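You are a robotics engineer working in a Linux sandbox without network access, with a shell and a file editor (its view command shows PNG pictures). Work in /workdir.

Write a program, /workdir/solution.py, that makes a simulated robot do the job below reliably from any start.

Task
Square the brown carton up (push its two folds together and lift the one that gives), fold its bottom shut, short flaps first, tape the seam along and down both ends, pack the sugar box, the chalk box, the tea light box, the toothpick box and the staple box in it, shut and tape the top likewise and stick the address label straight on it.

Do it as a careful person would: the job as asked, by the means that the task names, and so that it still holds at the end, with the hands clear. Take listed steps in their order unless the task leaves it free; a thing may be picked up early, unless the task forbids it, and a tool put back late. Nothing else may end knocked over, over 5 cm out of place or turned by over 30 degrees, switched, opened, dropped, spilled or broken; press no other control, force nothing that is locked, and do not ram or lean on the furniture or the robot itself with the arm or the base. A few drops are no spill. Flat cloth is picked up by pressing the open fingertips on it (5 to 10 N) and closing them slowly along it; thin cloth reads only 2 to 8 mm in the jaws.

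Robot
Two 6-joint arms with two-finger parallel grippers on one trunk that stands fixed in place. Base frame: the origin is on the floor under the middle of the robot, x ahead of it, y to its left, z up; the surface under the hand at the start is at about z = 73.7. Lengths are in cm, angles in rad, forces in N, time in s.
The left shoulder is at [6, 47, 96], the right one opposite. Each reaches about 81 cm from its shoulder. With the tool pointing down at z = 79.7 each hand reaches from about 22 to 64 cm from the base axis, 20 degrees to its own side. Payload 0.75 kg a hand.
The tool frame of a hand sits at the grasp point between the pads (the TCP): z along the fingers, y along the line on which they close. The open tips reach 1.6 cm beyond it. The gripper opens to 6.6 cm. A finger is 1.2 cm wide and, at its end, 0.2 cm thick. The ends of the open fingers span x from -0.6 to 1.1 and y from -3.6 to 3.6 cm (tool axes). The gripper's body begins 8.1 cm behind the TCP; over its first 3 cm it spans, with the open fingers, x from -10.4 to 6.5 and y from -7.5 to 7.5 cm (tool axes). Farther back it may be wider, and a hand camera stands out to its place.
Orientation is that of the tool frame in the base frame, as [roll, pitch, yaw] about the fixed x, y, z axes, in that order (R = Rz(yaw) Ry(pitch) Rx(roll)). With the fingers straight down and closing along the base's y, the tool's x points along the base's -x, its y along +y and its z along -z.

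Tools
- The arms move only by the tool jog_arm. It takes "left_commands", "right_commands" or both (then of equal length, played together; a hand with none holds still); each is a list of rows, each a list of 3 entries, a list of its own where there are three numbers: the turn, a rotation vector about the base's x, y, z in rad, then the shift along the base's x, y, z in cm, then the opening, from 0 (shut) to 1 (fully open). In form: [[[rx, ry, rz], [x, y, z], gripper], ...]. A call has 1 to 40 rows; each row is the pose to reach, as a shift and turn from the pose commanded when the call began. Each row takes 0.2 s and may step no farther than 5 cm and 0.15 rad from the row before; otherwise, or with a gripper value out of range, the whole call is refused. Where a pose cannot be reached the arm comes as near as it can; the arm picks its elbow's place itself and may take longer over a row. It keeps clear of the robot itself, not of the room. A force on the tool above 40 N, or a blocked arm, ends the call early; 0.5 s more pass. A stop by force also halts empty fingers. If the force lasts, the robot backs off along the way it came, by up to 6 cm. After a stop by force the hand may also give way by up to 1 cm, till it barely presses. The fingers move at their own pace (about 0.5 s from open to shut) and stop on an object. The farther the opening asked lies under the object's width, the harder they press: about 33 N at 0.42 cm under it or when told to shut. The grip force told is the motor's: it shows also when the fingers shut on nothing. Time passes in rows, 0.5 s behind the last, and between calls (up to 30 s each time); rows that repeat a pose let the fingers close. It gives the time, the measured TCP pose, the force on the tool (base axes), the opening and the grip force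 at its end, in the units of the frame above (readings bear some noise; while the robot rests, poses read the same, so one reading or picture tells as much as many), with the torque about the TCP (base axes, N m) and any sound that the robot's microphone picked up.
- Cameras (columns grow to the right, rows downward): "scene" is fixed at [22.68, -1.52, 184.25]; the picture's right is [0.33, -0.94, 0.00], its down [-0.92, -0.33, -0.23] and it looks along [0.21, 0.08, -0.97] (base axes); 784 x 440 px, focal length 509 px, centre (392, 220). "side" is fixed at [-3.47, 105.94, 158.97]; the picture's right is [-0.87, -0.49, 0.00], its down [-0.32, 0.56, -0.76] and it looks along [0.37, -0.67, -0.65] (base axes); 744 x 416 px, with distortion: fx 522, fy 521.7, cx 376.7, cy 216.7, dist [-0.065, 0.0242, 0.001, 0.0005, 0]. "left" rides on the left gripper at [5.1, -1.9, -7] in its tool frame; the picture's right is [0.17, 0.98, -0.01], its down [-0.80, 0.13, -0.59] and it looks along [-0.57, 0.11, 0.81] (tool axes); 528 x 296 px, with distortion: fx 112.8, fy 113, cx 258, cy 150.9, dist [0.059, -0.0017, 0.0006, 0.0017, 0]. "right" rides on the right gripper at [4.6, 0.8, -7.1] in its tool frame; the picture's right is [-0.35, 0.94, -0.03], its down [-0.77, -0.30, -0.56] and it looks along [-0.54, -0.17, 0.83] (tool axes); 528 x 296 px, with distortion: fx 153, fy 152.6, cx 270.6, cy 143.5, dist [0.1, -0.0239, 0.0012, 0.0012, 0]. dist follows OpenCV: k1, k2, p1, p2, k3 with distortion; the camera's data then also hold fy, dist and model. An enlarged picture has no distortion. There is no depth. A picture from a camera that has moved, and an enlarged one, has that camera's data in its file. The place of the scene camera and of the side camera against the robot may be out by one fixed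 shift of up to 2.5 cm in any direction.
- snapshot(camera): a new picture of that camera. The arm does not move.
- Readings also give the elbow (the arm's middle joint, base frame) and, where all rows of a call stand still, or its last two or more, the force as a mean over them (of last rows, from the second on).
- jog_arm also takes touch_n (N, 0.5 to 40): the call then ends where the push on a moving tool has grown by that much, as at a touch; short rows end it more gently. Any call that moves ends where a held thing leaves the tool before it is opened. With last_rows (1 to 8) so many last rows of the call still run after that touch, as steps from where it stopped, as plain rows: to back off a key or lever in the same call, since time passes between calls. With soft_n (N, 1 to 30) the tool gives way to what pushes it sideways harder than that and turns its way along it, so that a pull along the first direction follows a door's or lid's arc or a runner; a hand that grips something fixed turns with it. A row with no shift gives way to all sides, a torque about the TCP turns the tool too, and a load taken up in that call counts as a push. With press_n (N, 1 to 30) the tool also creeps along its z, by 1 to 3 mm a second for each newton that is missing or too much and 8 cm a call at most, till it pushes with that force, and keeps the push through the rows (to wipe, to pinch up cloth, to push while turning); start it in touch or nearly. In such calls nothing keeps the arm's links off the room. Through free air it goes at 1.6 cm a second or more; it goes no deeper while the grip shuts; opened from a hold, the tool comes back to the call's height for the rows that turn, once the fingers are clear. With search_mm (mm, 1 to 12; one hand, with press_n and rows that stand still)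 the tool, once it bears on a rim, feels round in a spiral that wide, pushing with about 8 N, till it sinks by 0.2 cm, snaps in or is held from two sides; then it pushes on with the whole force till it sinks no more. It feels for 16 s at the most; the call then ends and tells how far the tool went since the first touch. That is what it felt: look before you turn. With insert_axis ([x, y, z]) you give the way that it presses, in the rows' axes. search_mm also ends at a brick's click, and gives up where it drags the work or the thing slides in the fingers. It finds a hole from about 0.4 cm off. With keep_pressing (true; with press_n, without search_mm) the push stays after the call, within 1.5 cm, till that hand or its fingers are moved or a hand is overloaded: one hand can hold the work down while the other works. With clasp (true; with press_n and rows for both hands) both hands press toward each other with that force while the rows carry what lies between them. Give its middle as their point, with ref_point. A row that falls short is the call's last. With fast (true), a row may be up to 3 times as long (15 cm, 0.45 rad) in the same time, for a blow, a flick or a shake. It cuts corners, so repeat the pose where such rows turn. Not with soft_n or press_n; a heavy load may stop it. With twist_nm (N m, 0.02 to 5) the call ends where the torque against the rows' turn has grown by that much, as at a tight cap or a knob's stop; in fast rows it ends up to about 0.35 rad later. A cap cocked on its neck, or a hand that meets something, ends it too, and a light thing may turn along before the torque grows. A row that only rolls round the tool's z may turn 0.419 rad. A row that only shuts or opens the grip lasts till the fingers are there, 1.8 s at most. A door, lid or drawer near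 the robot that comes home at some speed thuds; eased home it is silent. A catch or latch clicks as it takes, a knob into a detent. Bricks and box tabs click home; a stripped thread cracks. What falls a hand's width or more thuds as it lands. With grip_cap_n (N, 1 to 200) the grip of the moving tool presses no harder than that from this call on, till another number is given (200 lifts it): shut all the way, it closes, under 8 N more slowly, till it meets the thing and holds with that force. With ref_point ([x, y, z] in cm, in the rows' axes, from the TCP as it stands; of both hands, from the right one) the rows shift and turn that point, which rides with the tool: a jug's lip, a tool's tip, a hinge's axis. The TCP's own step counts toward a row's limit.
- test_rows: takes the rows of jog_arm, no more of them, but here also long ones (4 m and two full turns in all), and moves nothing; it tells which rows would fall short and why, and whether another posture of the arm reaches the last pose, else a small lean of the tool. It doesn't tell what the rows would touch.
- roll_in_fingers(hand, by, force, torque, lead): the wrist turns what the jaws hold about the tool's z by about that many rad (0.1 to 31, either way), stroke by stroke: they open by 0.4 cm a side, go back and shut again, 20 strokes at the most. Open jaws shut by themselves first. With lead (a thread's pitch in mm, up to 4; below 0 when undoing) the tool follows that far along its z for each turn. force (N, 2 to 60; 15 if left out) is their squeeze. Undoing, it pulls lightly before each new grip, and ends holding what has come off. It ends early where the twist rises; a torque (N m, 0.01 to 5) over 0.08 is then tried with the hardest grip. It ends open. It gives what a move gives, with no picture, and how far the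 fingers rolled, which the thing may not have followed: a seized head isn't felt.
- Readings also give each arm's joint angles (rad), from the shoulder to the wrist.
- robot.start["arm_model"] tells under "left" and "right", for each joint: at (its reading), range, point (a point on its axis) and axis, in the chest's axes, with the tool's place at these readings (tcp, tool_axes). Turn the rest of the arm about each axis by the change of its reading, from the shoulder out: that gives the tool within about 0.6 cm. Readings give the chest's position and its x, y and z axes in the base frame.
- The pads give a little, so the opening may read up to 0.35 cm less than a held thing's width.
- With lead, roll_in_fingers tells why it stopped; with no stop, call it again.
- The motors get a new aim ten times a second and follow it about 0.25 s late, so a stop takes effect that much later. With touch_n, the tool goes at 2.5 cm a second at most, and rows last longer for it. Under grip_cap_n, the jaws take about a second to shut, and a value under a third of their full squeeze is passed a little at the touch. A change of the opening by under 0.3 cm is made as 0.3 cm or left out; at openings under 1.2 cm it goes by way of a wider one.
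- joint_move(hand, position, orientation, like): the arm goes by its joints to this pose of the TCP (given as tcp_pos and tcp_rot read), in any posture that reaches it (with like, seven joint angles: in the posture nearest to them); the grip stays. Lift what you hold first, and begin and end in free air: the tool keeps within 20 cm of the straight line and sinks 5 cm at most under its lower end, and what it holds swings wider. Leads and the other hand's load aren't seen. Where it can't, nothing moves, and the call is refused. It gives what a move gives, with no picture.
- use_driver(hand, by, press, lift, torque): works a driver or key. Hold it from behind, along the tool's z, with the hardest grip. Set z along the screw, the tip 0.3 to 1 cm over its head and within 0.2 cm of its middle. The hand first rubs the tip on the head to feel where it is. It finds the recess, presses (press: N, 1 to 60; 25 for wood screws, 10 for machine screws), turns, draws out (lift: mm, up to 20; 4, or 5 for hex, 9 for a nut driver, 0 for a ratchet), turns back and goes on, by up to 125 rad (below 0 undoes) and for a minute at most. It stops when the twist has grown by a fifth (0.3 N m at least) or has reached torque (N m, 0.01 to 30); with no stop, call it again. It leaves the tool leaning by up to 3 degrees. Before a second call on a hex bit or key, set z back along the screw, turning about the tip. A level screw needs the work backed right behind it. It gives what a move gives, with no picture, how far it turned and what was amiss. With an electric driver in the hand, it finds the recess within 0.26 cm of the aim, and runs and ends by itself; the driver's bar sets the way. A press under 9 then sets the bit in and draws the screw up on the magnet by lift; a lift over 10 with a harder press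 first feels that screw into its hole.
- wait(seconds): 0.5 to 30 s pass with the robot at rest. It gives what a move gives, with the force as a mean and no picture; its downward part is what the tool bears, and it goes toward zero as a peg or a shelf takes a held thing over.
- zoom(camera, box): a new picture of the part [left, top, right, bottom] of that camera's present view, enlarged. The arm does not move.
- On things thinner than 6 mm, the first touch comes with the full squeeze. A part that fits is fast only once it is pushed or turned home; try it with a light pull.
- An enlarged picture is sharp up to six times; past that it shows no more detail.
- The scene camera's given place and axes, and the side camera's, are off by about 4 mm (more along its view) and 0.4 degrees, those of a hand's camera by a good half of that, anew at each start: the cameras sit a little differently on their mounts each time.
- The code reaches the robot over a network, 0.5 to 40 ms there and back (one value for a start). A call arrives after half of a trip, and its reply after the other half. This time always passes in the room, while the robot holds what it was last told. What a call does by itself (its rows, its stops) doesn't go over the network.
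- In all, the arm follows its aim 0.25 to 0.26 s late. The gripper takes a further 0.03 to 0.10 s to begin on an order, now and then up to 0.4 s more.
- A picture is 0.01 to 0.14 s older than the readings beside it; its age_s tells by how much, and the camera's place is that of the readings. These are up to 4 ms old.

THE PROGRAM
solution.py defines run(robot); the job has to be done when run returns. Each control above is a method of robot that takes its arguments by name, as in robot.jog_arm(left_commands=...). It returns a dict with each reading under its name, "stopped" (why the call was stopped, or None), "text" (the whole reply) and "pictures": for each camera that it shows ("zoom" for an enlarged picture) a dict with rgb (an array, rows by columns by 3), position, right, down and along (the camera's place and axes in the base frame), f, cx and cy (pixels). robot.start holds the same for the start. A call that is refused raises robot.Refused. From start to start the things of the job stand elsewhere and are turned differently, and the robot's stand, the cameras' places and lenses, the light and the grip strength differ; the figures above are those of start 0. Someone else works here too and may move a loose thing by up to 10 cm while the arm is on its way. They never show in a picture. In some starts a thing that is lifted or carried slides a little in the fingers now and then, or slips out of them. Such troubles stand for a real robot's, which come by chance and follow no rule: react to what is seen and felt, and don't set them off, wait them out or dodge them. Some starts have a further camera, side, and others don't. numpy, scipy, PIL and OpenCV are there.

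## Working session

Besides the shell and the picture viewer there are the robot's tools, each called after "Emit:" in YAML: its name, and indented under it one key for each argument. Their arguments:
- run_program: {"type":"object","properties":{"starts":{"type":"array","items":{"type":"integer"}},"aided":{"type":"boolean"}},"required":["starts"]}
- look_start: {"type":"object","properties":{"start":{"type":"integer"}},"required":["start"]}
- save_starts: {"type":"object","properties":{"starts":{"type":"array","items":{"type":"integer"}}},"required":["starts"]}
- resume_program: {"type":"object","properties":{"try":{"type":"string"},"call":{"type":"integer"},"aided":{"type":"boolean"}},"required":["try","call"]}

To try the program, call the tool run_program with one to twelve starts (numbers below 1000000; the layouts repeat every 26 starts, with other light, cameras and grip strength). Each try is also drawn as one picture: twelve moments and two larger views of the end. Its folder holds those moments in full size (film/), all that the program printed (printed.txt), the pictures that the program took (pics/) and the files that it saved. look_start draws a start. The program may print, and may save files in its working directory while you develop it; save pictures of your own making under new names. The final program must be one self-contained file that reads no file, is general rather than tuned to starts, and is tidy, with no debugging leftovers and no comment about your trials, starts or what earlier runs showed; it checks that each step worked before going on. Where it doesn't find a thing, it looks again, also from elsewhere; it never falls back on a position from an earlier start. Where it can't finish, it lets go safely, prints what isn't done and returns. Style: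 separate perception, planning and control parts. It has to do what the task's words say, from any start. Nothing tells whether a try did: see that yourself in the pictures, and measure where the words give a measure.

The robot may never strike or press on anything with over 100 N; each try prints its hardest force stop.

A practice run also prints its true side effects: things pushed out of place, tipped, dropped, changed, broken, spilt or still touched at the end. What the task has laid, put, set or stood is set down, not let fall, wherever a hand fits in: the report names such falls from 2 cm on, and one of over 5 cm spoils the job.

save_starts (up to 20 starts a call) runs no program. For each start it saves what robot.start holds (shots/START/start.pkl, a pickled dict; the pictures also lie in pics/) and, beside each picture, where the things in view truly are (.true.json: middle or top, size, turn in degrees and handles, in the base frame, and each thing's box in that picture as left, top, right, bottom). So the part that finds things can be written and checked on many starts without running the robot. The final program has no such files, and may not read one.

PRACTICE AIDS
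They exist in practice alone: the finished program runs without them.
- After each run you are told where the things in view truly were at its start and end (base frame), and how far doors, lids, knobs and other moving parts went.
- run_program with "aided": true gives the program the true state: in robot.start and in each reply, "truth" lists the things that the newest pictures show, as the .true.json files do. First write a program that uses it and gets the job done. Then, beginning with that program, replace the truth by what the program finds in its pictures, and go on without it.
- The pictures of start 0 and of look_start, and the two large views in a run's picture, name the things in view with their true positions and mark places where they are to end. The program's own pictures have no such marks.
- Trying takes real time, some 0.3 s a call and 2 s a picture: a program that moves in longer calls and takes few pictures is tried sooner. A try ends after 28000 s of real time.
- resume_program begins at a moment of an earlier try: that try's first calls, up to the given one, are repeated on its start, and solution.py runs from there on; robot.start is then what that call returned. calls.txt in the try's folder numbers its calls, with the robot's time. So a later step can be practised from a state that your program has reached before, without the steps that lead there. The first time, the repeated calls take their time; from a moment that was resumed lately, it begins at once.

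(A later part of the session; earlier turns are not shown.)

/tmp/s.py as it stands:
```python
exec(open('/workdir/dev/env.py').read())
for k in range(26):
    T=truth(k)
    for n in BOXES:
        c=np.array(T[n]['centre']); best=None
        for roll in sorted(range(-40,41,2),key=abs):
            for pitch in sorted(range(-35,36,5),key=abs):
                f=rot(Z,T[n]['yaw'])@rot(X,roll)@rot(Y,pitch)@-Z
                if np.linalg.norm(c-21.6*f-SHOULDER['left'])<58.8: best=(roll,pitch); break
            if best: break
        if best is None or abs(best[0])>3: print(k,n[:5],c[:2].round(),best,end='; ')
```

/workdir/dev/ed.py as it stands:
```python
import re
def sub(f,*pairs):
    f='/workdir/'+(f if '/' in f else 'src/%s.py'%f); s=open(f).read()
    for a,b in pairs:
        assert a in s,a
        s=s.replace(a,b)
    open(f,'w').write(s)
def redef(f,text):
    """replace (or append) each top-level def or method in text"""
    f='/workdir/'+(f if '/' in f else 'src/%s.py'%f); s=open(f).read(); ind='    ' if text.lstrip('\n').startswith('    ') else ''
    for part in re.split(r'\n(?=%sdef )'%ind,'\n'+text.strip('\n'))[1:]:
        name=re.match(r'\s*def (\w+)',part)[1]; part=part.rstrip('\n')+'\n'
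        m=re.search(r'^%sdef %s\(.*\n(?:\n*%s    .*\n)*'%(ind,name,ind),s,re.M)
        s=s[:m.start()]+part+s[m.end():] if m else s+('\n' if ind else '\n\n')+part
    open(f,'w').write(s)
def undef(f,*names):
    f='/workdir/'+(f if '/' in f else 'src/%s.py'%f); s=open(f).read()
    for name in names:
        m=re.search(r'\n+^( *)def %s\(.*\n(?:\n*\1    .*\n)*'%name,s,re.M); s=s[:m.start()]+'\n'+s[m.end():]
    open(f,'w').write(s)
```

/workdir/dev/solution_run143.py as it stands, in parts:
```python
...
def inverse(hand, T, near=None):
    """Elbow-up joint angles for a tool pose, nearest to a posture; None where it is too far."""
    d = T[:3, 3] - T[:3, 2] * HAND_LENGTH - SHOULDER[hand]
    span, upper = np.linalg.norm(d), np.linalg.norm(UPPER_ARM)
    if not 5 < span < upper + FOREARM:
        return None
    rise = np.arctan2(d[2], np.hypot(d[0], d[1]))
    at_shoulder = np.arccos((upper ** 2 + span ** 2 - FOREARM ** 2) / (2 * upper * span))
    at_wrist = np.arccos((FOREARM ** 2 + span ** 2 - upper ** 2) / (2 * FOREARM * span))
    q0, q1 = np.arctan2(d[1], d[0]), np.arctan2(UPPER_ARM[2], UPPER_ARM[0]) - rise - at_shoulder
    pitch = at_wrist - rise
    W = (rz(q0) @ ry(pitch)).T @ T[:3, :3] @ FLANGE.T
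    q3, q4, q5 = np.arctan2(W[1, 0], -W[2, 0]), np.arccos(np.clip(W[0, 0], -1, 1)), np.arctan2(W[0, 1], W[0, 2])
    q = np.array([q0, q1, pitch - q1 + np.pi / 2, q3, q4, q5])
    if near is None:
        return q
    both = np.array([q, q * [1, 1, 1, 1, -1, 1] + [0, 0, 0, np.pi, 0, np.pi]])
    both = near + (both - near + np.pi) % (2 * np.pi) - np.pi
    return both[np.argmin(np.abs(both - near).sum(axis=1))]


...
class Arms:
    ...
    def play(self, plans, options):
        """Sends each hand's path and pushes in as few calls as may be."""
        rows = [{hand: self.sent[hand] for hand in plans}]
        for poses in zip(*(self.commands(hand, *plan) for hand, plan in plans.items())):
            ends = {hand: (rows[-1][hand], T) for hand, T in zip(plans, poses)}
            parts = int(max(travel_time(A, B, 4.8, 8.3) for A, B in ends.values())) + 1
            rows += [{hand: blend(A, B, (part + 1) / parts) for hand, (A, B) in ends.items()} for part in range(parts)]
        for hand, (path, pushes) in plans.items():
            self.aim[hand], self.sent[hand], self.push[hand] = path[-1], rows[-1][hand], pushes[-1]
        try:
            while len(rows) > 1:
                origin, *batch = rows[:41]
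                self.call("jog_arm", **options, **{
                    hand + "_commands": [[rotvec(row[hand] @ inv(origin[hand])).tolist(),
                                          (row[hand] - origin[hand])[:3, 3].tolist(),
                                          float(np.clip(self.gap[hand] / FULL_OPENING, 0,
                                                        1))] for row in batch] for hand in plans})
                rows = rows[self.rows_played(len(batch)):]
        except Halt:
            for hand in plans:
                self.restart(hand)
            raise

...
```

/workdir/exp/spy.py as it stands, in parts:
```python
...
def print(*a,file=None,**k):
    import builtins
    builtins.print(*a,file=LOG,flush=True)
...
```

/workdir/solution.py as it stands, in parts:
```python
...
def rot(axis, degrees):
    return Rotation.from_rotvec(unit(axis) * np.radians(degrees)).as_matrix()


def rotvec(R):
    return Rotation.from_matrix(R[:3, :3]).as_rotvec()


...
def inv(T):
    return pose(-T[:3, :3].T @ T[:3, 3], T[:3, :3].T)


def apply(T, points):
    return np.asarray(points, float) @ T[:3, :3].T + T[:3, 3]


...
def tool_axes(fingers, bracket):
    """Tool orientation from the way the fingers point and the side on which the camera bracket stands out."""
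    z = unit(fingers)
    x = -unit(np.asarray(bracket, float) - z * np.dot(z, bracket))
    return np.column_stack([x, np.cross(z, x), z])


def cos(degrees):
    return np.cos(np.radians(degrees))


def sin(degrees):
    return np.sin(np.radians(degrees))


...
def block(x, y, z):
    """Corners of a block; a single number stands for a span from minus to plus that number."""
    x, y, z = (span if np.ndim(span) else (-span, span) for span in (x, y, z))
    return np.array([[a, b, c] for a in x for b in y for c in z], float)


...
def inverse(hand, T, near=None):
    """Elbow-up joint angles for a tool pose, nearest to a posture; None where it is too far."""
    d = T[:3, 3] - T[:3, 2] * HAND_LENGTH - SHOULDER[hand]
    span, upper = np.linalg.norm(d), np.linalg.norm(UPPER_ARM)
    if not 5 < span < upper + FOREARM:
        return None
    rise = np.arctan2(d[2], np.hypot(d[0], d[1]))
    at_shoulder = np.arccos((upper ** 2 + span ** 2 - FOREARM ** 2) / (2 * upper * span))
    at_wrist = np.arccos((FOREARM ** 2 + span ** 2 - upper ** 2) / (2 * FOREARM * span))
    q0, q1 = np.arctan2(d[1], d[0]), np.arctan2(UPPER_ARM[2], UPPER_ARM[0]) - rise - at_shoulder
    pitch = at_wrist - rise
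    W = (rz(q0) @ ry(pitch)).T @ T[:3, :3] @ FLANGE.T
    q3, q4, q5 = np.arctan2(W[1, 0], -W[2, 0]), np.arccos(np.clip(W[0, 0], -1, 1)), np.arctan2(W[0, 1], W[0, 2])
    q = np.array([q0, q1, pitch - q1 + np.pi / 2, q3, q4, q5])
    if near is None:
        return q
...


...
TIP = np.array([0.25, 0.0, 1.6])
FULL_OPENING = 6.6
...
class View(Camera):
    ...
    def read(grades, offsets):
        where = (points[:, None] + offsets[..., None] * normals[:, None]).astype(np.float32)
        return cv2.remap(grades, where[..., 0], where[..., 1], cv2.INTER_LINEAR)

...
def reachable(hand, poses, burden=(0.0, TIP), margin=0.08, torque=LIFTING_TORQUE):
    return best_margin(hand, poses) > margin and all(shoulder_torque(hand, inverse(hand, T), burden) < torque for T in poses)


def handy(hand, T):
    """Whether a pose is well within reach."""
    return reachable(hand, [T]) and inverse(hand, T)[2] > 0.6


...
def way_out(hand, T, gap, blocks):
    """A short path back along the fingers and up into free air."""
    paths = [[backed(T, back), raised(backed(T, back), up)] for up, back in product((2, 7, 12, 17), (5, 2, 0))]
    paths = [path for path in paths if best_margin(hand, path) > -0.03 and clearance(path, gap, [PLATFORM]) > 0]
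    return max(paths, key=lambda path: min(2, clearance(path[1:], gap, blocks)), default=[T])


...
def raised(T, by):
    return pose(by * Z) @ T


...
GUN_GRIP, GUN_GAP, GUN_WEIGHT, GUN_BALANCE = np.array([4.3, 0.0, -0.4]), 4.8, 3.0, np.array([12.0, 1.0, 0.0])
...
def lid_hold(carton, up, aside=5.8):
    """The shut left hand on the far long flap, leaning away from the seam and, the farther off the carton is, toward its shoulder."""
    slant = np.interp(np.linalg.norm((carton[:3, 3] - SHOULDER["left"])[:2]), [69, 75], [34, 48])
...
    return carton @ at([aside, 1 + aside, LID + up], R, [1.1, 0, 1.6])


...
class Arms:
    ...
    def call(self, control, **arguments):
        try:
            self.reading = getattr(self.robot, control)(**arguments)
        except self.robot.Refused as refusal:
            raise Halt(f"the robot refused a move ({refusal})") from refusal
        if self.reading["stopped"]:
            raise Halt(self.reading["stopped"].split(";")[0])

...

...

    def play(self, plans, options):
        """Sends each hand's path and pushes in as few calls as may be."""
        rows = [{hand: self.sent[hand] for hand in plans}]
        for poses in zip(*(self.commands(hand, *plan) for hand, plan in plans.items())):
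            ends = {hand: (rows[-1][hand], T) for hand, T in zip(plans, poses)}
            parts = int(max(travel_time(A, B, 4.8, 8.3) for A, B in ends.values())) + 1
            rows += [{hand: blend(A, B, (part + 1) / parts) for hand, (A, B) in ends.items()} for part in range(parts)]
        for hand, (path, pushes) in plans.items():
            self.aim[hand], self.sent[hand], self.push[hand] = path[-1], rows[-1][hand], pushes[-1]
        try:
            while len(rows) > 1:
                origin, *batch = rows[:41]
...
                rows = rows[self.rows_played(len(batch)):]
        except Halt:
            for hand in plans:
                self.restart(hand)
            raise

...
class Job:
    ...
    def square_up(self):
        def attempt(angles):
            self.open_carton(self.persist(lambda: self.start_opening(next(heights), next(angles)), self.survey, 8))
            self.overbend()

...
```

```bash
cd /workdir && python3 - <<'P'
exec(open('dev/ed.py').read())
sub('58_job_run',('self.survey, 5))','self.survey, 8))'))
sub('40_arms',('''                self.call("jog_arm", **options, **{
                    hand + "_commands": [[rotvec(row[hand] @ inv(origin[hand])).tolist(),
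                                          (row[hand] - origin[hand])[:3, 3].tolist(),
                                          float(np.clip(self.gap[hand] / FULL_OPENING, 0,
                                                        1))] for row in batch] for hand in plans})
''','''                commands = {hand + "_commands": [self.jog_row(hand, origin[hand], row[hand]) for row in batch] for hand in plans}
                self.call("jog_arm", **commands, **options)
'''),('''    def play(self''','''    def jog_row(self, hand, origin, T):
        return [rotvec(T @ inv(origin)).tolist(), (T - origin)[:3, 3].tolist(), float(np.clip(self.gap[hand] / FULL_OPENING, 0, 1))]

    def play(self'''))
sub('32_plan_tape',('''    paths = [path
             for path in paths if reachable("right", path, (GUN_WEIGHT / 2, TIP), torque=torque - 0.3) and handy("right", path[0])
''','''    paths = [path for path in paths
             if reachable("right", path, (GUN_WEIGHT / 2, TIP), torque=torque - 0.3) and handy("right", path[0])
'''),('''    R = rot(Y, 23 + slant / 2) @ tool_axes([0, -sin(slant), -cos(slant)],
                                           Z) @ rot(Z, 27)  # on edge: a flat fingertip cuts into the card
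''','''    on_edge = rot(Z, 27)  # a flat fingertip cuts into the card
    R = rot(Y, 23 + slant / 2) @ tool_axes([0, -sin(slant), -cos(slant)], Z) @ on_edge
'''))
sub('00_head',('''    both = np.array([q, q * [1, 1, 1, 1, -1, 1] + [0, 0, 0, np.pi, 0, np.pi]])
    both = near + (both - near + np.pi) % (2 * np.pi) - np.pi
    return both[np.argmin(np.abs(both - near).sum(axis=1))]''','''    options = np.array([q, q * [1, 1, 1, 1, -1, 1] + [0, 0, 0, np.pi, 0, np.pi]])
    options = near + (options - near + np.pi) % (2 * np.pi) - np.pi
    return options[np.argmin(np.abs(options - near).sum(axis=1))]'''))
P
dev/final.sh; cat src/54_job_pack.py src/56_job_label.py src/31_plan_pack.py; grep -n -i "truth\|pickle\|open(\|imwrite\|\.save" solution.py
```

```text
unused []
2743 lines; over 140: 0 max 135 ; 3 blank lines: 0 ; short gaps: ['def hand_points']

    # Packing

    def pack_box(self, name, hold):
        """Sets the held box in its place in the carton."""
        arms, work = self.arms, self.work
        path, side = [self.carton @ T for T in way_in(packed(name) @ hold)], np.sign(PACKING[name][1])
        del work.boxes[name]
        arms.burden["left"] = (BOX_WEIGHT, TIP)
        arms.go("left", lifted(arms.aim["left"]), speed=10)
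        self.travel(left=path, load=[apply(inv(hold), box_corners(name))])
        self.check_box(name)
        arms.go("left", path[1], speed=8)
        arms.settle("left")
        arms.go("left", path[2:], speed=5)
        arms.bear("left", 6, 0.7 + max(0, arms.overshoot("left")[2]))
        self.check_box(name)
        arms.burden["left"] = (0.0, TIP)
        arms.go("left", gap=min(FULL_OPENING, BOXES[name][0][1] + 1.4), hold=2)
        if side:
            shove = [self.carton @ T for T in shoving(side)]
            arms.go("left", shove[0], speed=6)
            arms.go("left", shove[1], gap=0, hold=3, grip_cap_n=200)
            arms.go("left", shove[2:4], speed=4)
            for gap in (2.2, 4.4, FULL_OPENING):
                arms.go("left", gap=gap)
            arms.go("left", shove[4:], speed=3)
        arms.go("left", path[1::-1] if side else path[2::-1], speed=8, grip_cap_n=200)
        self.look_over_table()
        box = self.carton @ pose(side * SHOVE * Y) @ packed(name)
        check(any(box_showing(view, name, box) > 0.12 for view in self.views()), f"the {name} does not show in the carton")

    def fetch_box(self, name, waiting):
        """Finds the carton and the waiting boxes, makes one lie flat where it can be taken from straight above, and packs it."""
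        work, limits = self.work, {"pitches": (0,), "along": PACKING[name][3]}
        for _ in range(5):
            self.look_over_table()
            self.see_carton((0, 0, -SPLAY, 0))
            self.seek_boxes(waiting)
            if next(box_grasps(work, name, **limits), None) is None:
                self.set_box_aside(name, work.carton)
                continue
            hold = self.take_box(name, **limits)
            if self.arms.opening("left") > BOXES[name][0][1] - 0.5:
                return self.pack_box(name, hold)
            self.lay_flat(name, hold)
        raise Halt(f"the {name} cannot be taken from above")

    def pack(self):
        for index, name in enumerate(PACKING):
            self.persist(lambda: self.fetch_box(name, list(PACKING)[index:]), tries=CARRYING_TRIES)

    # Labelling

    def peel_label(self):
        """Takes the label off the feeder. Returns the tool's pose in the frame of the label as it will be laid."""
        arms, work = self.arms, self.work
        self.look_over_table()
        work.label = self.seek("label", lambda view: find_label(view, work.table))
        grip, level = label_grips(work, self.carton)
        path, arms.gap["right"] = peeling(work.label, grip), 3.0
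        self.travel(right=path)
        arms.go("right", path[1], speed=8)
        arms.settle("right")
        check(arms.force("right")[2] < 12, "the fingers came down on something at the label")
        arms.go("right", path[2], speed=4)
        arms.go("right", gap=0, hold=4, grip_cap_n=200)
        arms.go("right", path[3:], speed=4)
        return level

    def show_label(self, level):
        """Brings the label over the carton. Returns the tool's pose in the label's frame, or None if it isn't in the fingers."""
        arms, over = self.arms, raised(self.carton @ LABEL_PLACE, 7)
        arms.go("right", gap=0, hold=2)
        self.travel(right=[raised(over @ level, 6), raised(over @ level, -6)], load=[apply(inv(level) @ DROOP, LABEL)])
        arms.go("right", over @ level, speed=6)
        arms.settle("right")
        self.see_carton(SHUT)
        seen = fit_label(self.sight.look([apply(over, LABEL)], 4, 0.08), over @ DROOP)
        if seen is None:
            return None
        return inv(place(*seen[:2, 3], over[2, 3], heading(seen[:3, 1]) - 90)) @ over @ level

    def lay_label(self, hold):
        """Lays the label along the seam, holds it while the fingers slide out, and presses it down. Returns where it is seen then."""
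        def dab(x, gap):
            arms.go("left", [raised(arms.aim["left"], 1.5), label @ dabbing(x, 1.5)], gap=gap, push=0 * Z, speed=6)
            arms.go("left", label @ dabbing(x, -0.2), push=-10 * Z, speed=4, hold=1)

        arms, label = self.arms, self.carton @ LABEL_PLACE
        arms.go("right", [label @ pose([x, 0, up]) @ hold for x, up in ((0.4, 3.5), (0, 1.4))], speed=3)
        arms.gap["left"] = 0.0
        self.travel(left=[label @ dabbing(4, 6), label @ dabbing(-5, 0)])
        for x in (3.9, 2.6):
            dab(x, 0.0)
        arms.shift("right", 0.7 * Z, gap=1.5, hold=3, speed=2)
        arms.go("right", [backed(arms.aim["right"], 4), raised(backed(arms.aim["right"], 5), 6)], speed=3)
        self.park("right")
        for gap, x in product((0.0, 5.0), np.linspace(4.6, -4.6, 6)):
            dab(x, gap)
        arms.shift("left", 6 * Z, push=0 * Z)
        self.park()
        self.see_carton(SHUT)
        return fit_label(self.sight.look(self.work.carton, 2, 0.08), self.carton @ LABEL_PLACE)


# Where each box is set in the carton (x, y, height of its underside), and how far off its middle it is held.
# The first two are then pushed to the ends and the others are stacked between them, clear of the short flaps' sweep.
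PACKING = {"toothpick box": (-0.7, 2.0, -4.3, 0), "tea light box": (-0.7, -2.0, -4.3, 0), "sugar box": (-0.7, 0, -4.4, 0),
           "chalk box": (-0.4, 0, -0.8, 0), "staple box": (1.6, 0, 1.4, 1.5)}
BOX_WEIGHT, SHOVE, SPLAY = 1.5, 5.7, 58


def splaying(lean, angle, up=0.0):
    """The shut right hand on the inside of the near long flap. While it is over the carton, it leans back to reach farther."""
    return at(apply(pose([-HALF_WIDTH, -1.5, LONG_HINGE + up], rot(Y, angle)), 5.6 * Z),
              rot(Y, np.interp(angle, [-40, 0], [0, -lean])) @ tool_axes(-Z, -Y))


def splaying_lean(carton):
    return first((lean for lean in range(0, 25, 4) if handy("right", carton @ splaying(lean, 32, 7))),
                 "the near flap is out of reach")


def steadying(up=0.0):
    """The left hand holding the far long flap from above."""
    return pose([HALF_WIDTH, 2, LONG_HINGE + up], rot(Y, 4)) @ at([BOARD / 2, 0, 5.0], tool_axes([0, -cos(70), -sin(70)], -Y))


def packed(name):
    """A box's pose in the carton as it is let go."""
    x, y, underside, _ = PACKING[name]
    return place(x, y, underside + BOXES[name][0][2] / 2, 180)


def way_in(tool):
    """The left hand's path from over the open flaps down to a pose in the carton."""
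    x, R = tool[0, 3], tool[:3, :3]
    return [pose([x - 0.7, 1.5, 18.5], rot(X, -14) @ R), pose([x - 0.7, 0, 7.5], R), raised(tool, 2), tool]


def shoving(side):
    """The left hand's path down beside a box in the carton's middle and, with the fingers opened there, toward that end."""
    return [at([-0.7, side * y, z], tool_axes(-Z, -X))
            for y, z in ((1.8, 0.8), (-1.9, 0.8), (-1.9, -2.9), (0, -2.9), (1.5, -2.9), (0, -2))]


def lifted(tool):
    """The left hand straight over a pose, as high as the carton's flaps if it can."""
    return next((raised(tool, up) for up in (18, 14, 10, 5) if reachable("left", [tool, raised(tool, up)])), tool)


def tipping(work, name, hold):
    """The left hand's path with a box that stands on a long side: down on a free spot, to a grip at its top, over and away."""
    (length, width, height), box, others = BOXES[name][0], work.boxes[name], work.solids(name, "table")
    shifts = sorted(product(range(-15, 16, 5), repeat=2), key=np.linalg.norm)
    for shift, yaw, side in product(shifts, range(0, 360, 30), (1, -1)):
        spot, edge, grip = place(*box[:2, 3] + shift, work.table, yaw), pose(side * height / 2 * Y), at((width - 1.6) * Z, DOWN)
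        over = [spot @ edge @ pose(0.3 * Z, rot(X, -side * angle)) @ inv(edge) @ grip for angle in (26, 52)]
        away = pose(4.5 * side * spot[:3, 1] + 1.5 * Z) @ over[-1]
        path, bed = [raised(spot, height / 2) @ hold, spot @ grip, *over, away,
                     raised(away, 6)], [apply(spot, block(length / 2 + 2, 9, (0, 3)))]
        if work.bears(bed) and distance(lattice(bed), others) > 1 and reachable("left", path, margin=0.2) \
                and clearance(path, 5.0, others) > 1:
            return path
    raise Halt(f"there is no room to lay the {name} flat")
```

```bash
cd /workdir && python3 - <<'P'
exec(open('dev/ed.py').read())
sub('31_plan_pack',('''        path, bed = [raised(spot, height / 2) @ hold, spot @ grip, *over, away,
                     raised(away, 6)], [apply(spot, block(length / 2 + 2, 9, (0, 3)))]
''','''        path = [raised(spot, height / 2) @ hold, spot @ grip, *over, away, raised(away, 6)]
        bed = [apply(spot, block(length / 2 + 2, 9, (0, 3)))]
'''))
P
dev/final.sh && cp solution.py dev/solution_run163.py && python3 -c "
import importlib.util as u; s=u.spec_from_file_location('s','/workdir/solution.py'); m=u.module_from_spec(s); s.loader.exec_module(m); print(m.run)"; grep -n "def jog_row" -A24 solution.py
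```

```text
unused []
2743 lines; over 140: 0 max 135 ; 3 blank lines: 0 ; short gaps: ['def hand_points']
<function run at 0x7f2e70216660>
1627:    def jog_row(self, hand, origin, T):
1628-        return [rotvec(T @ inv(origin)).tolist(), (T - origin)[:3, 3].tolist(), float(np.clip(self.gap[hand] / FULL_OPENING, 0, 1))]
1629-
1630-    def play(self, plans, options):
1631-        """Sends each hand's path and pushes in as few calls as may be."""
1632-        rows = [{hand: self.sent[hand] for hand in plans}]
1633-        for poses in zip(*(self.commands(hand, *plan) for hand, plan in plans.items())):
1634-            ends = {hand: (rows[-1][hand], T) for hand, T in zip(plans, poses)}
1635-            parts = int(max(travel_time(A, B, 4.8, 8.3) for A, B in ends.values())) + 1
1636-            rows += [{hand: blend(A, B, (part + 1) / parts) for hand, (A, B) in ends.items()} for part in range(parts)]
1637-        for hand, (path, pushes) in plans.items():
1638-            self.aim[hand], self.sent[hand], self.push[hand] = path[-1], rows[-1][hand], pushes[-1]
1639-        try:
1640-            while len(rows) > 1:
1641-                origin, *batch = rows[:41]
1642-                commands = {hand + "_commands": [self.jog_row(hand, origin[hand], row[hand]) for row in batch] for hand in plans}
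1643-                self.call("jog_arm", **commands, **options)
1644-                rows = rows[self.rows_played(len(batch)):]
1645-        except Halt:
1646-            for hand in plans:
1647-                self.restart(hand)
1648-            raise
1649-
1650-    def go(self, hand, goal=None, gap=None, push=None, **options):
1651-        """move for one hand."""
```

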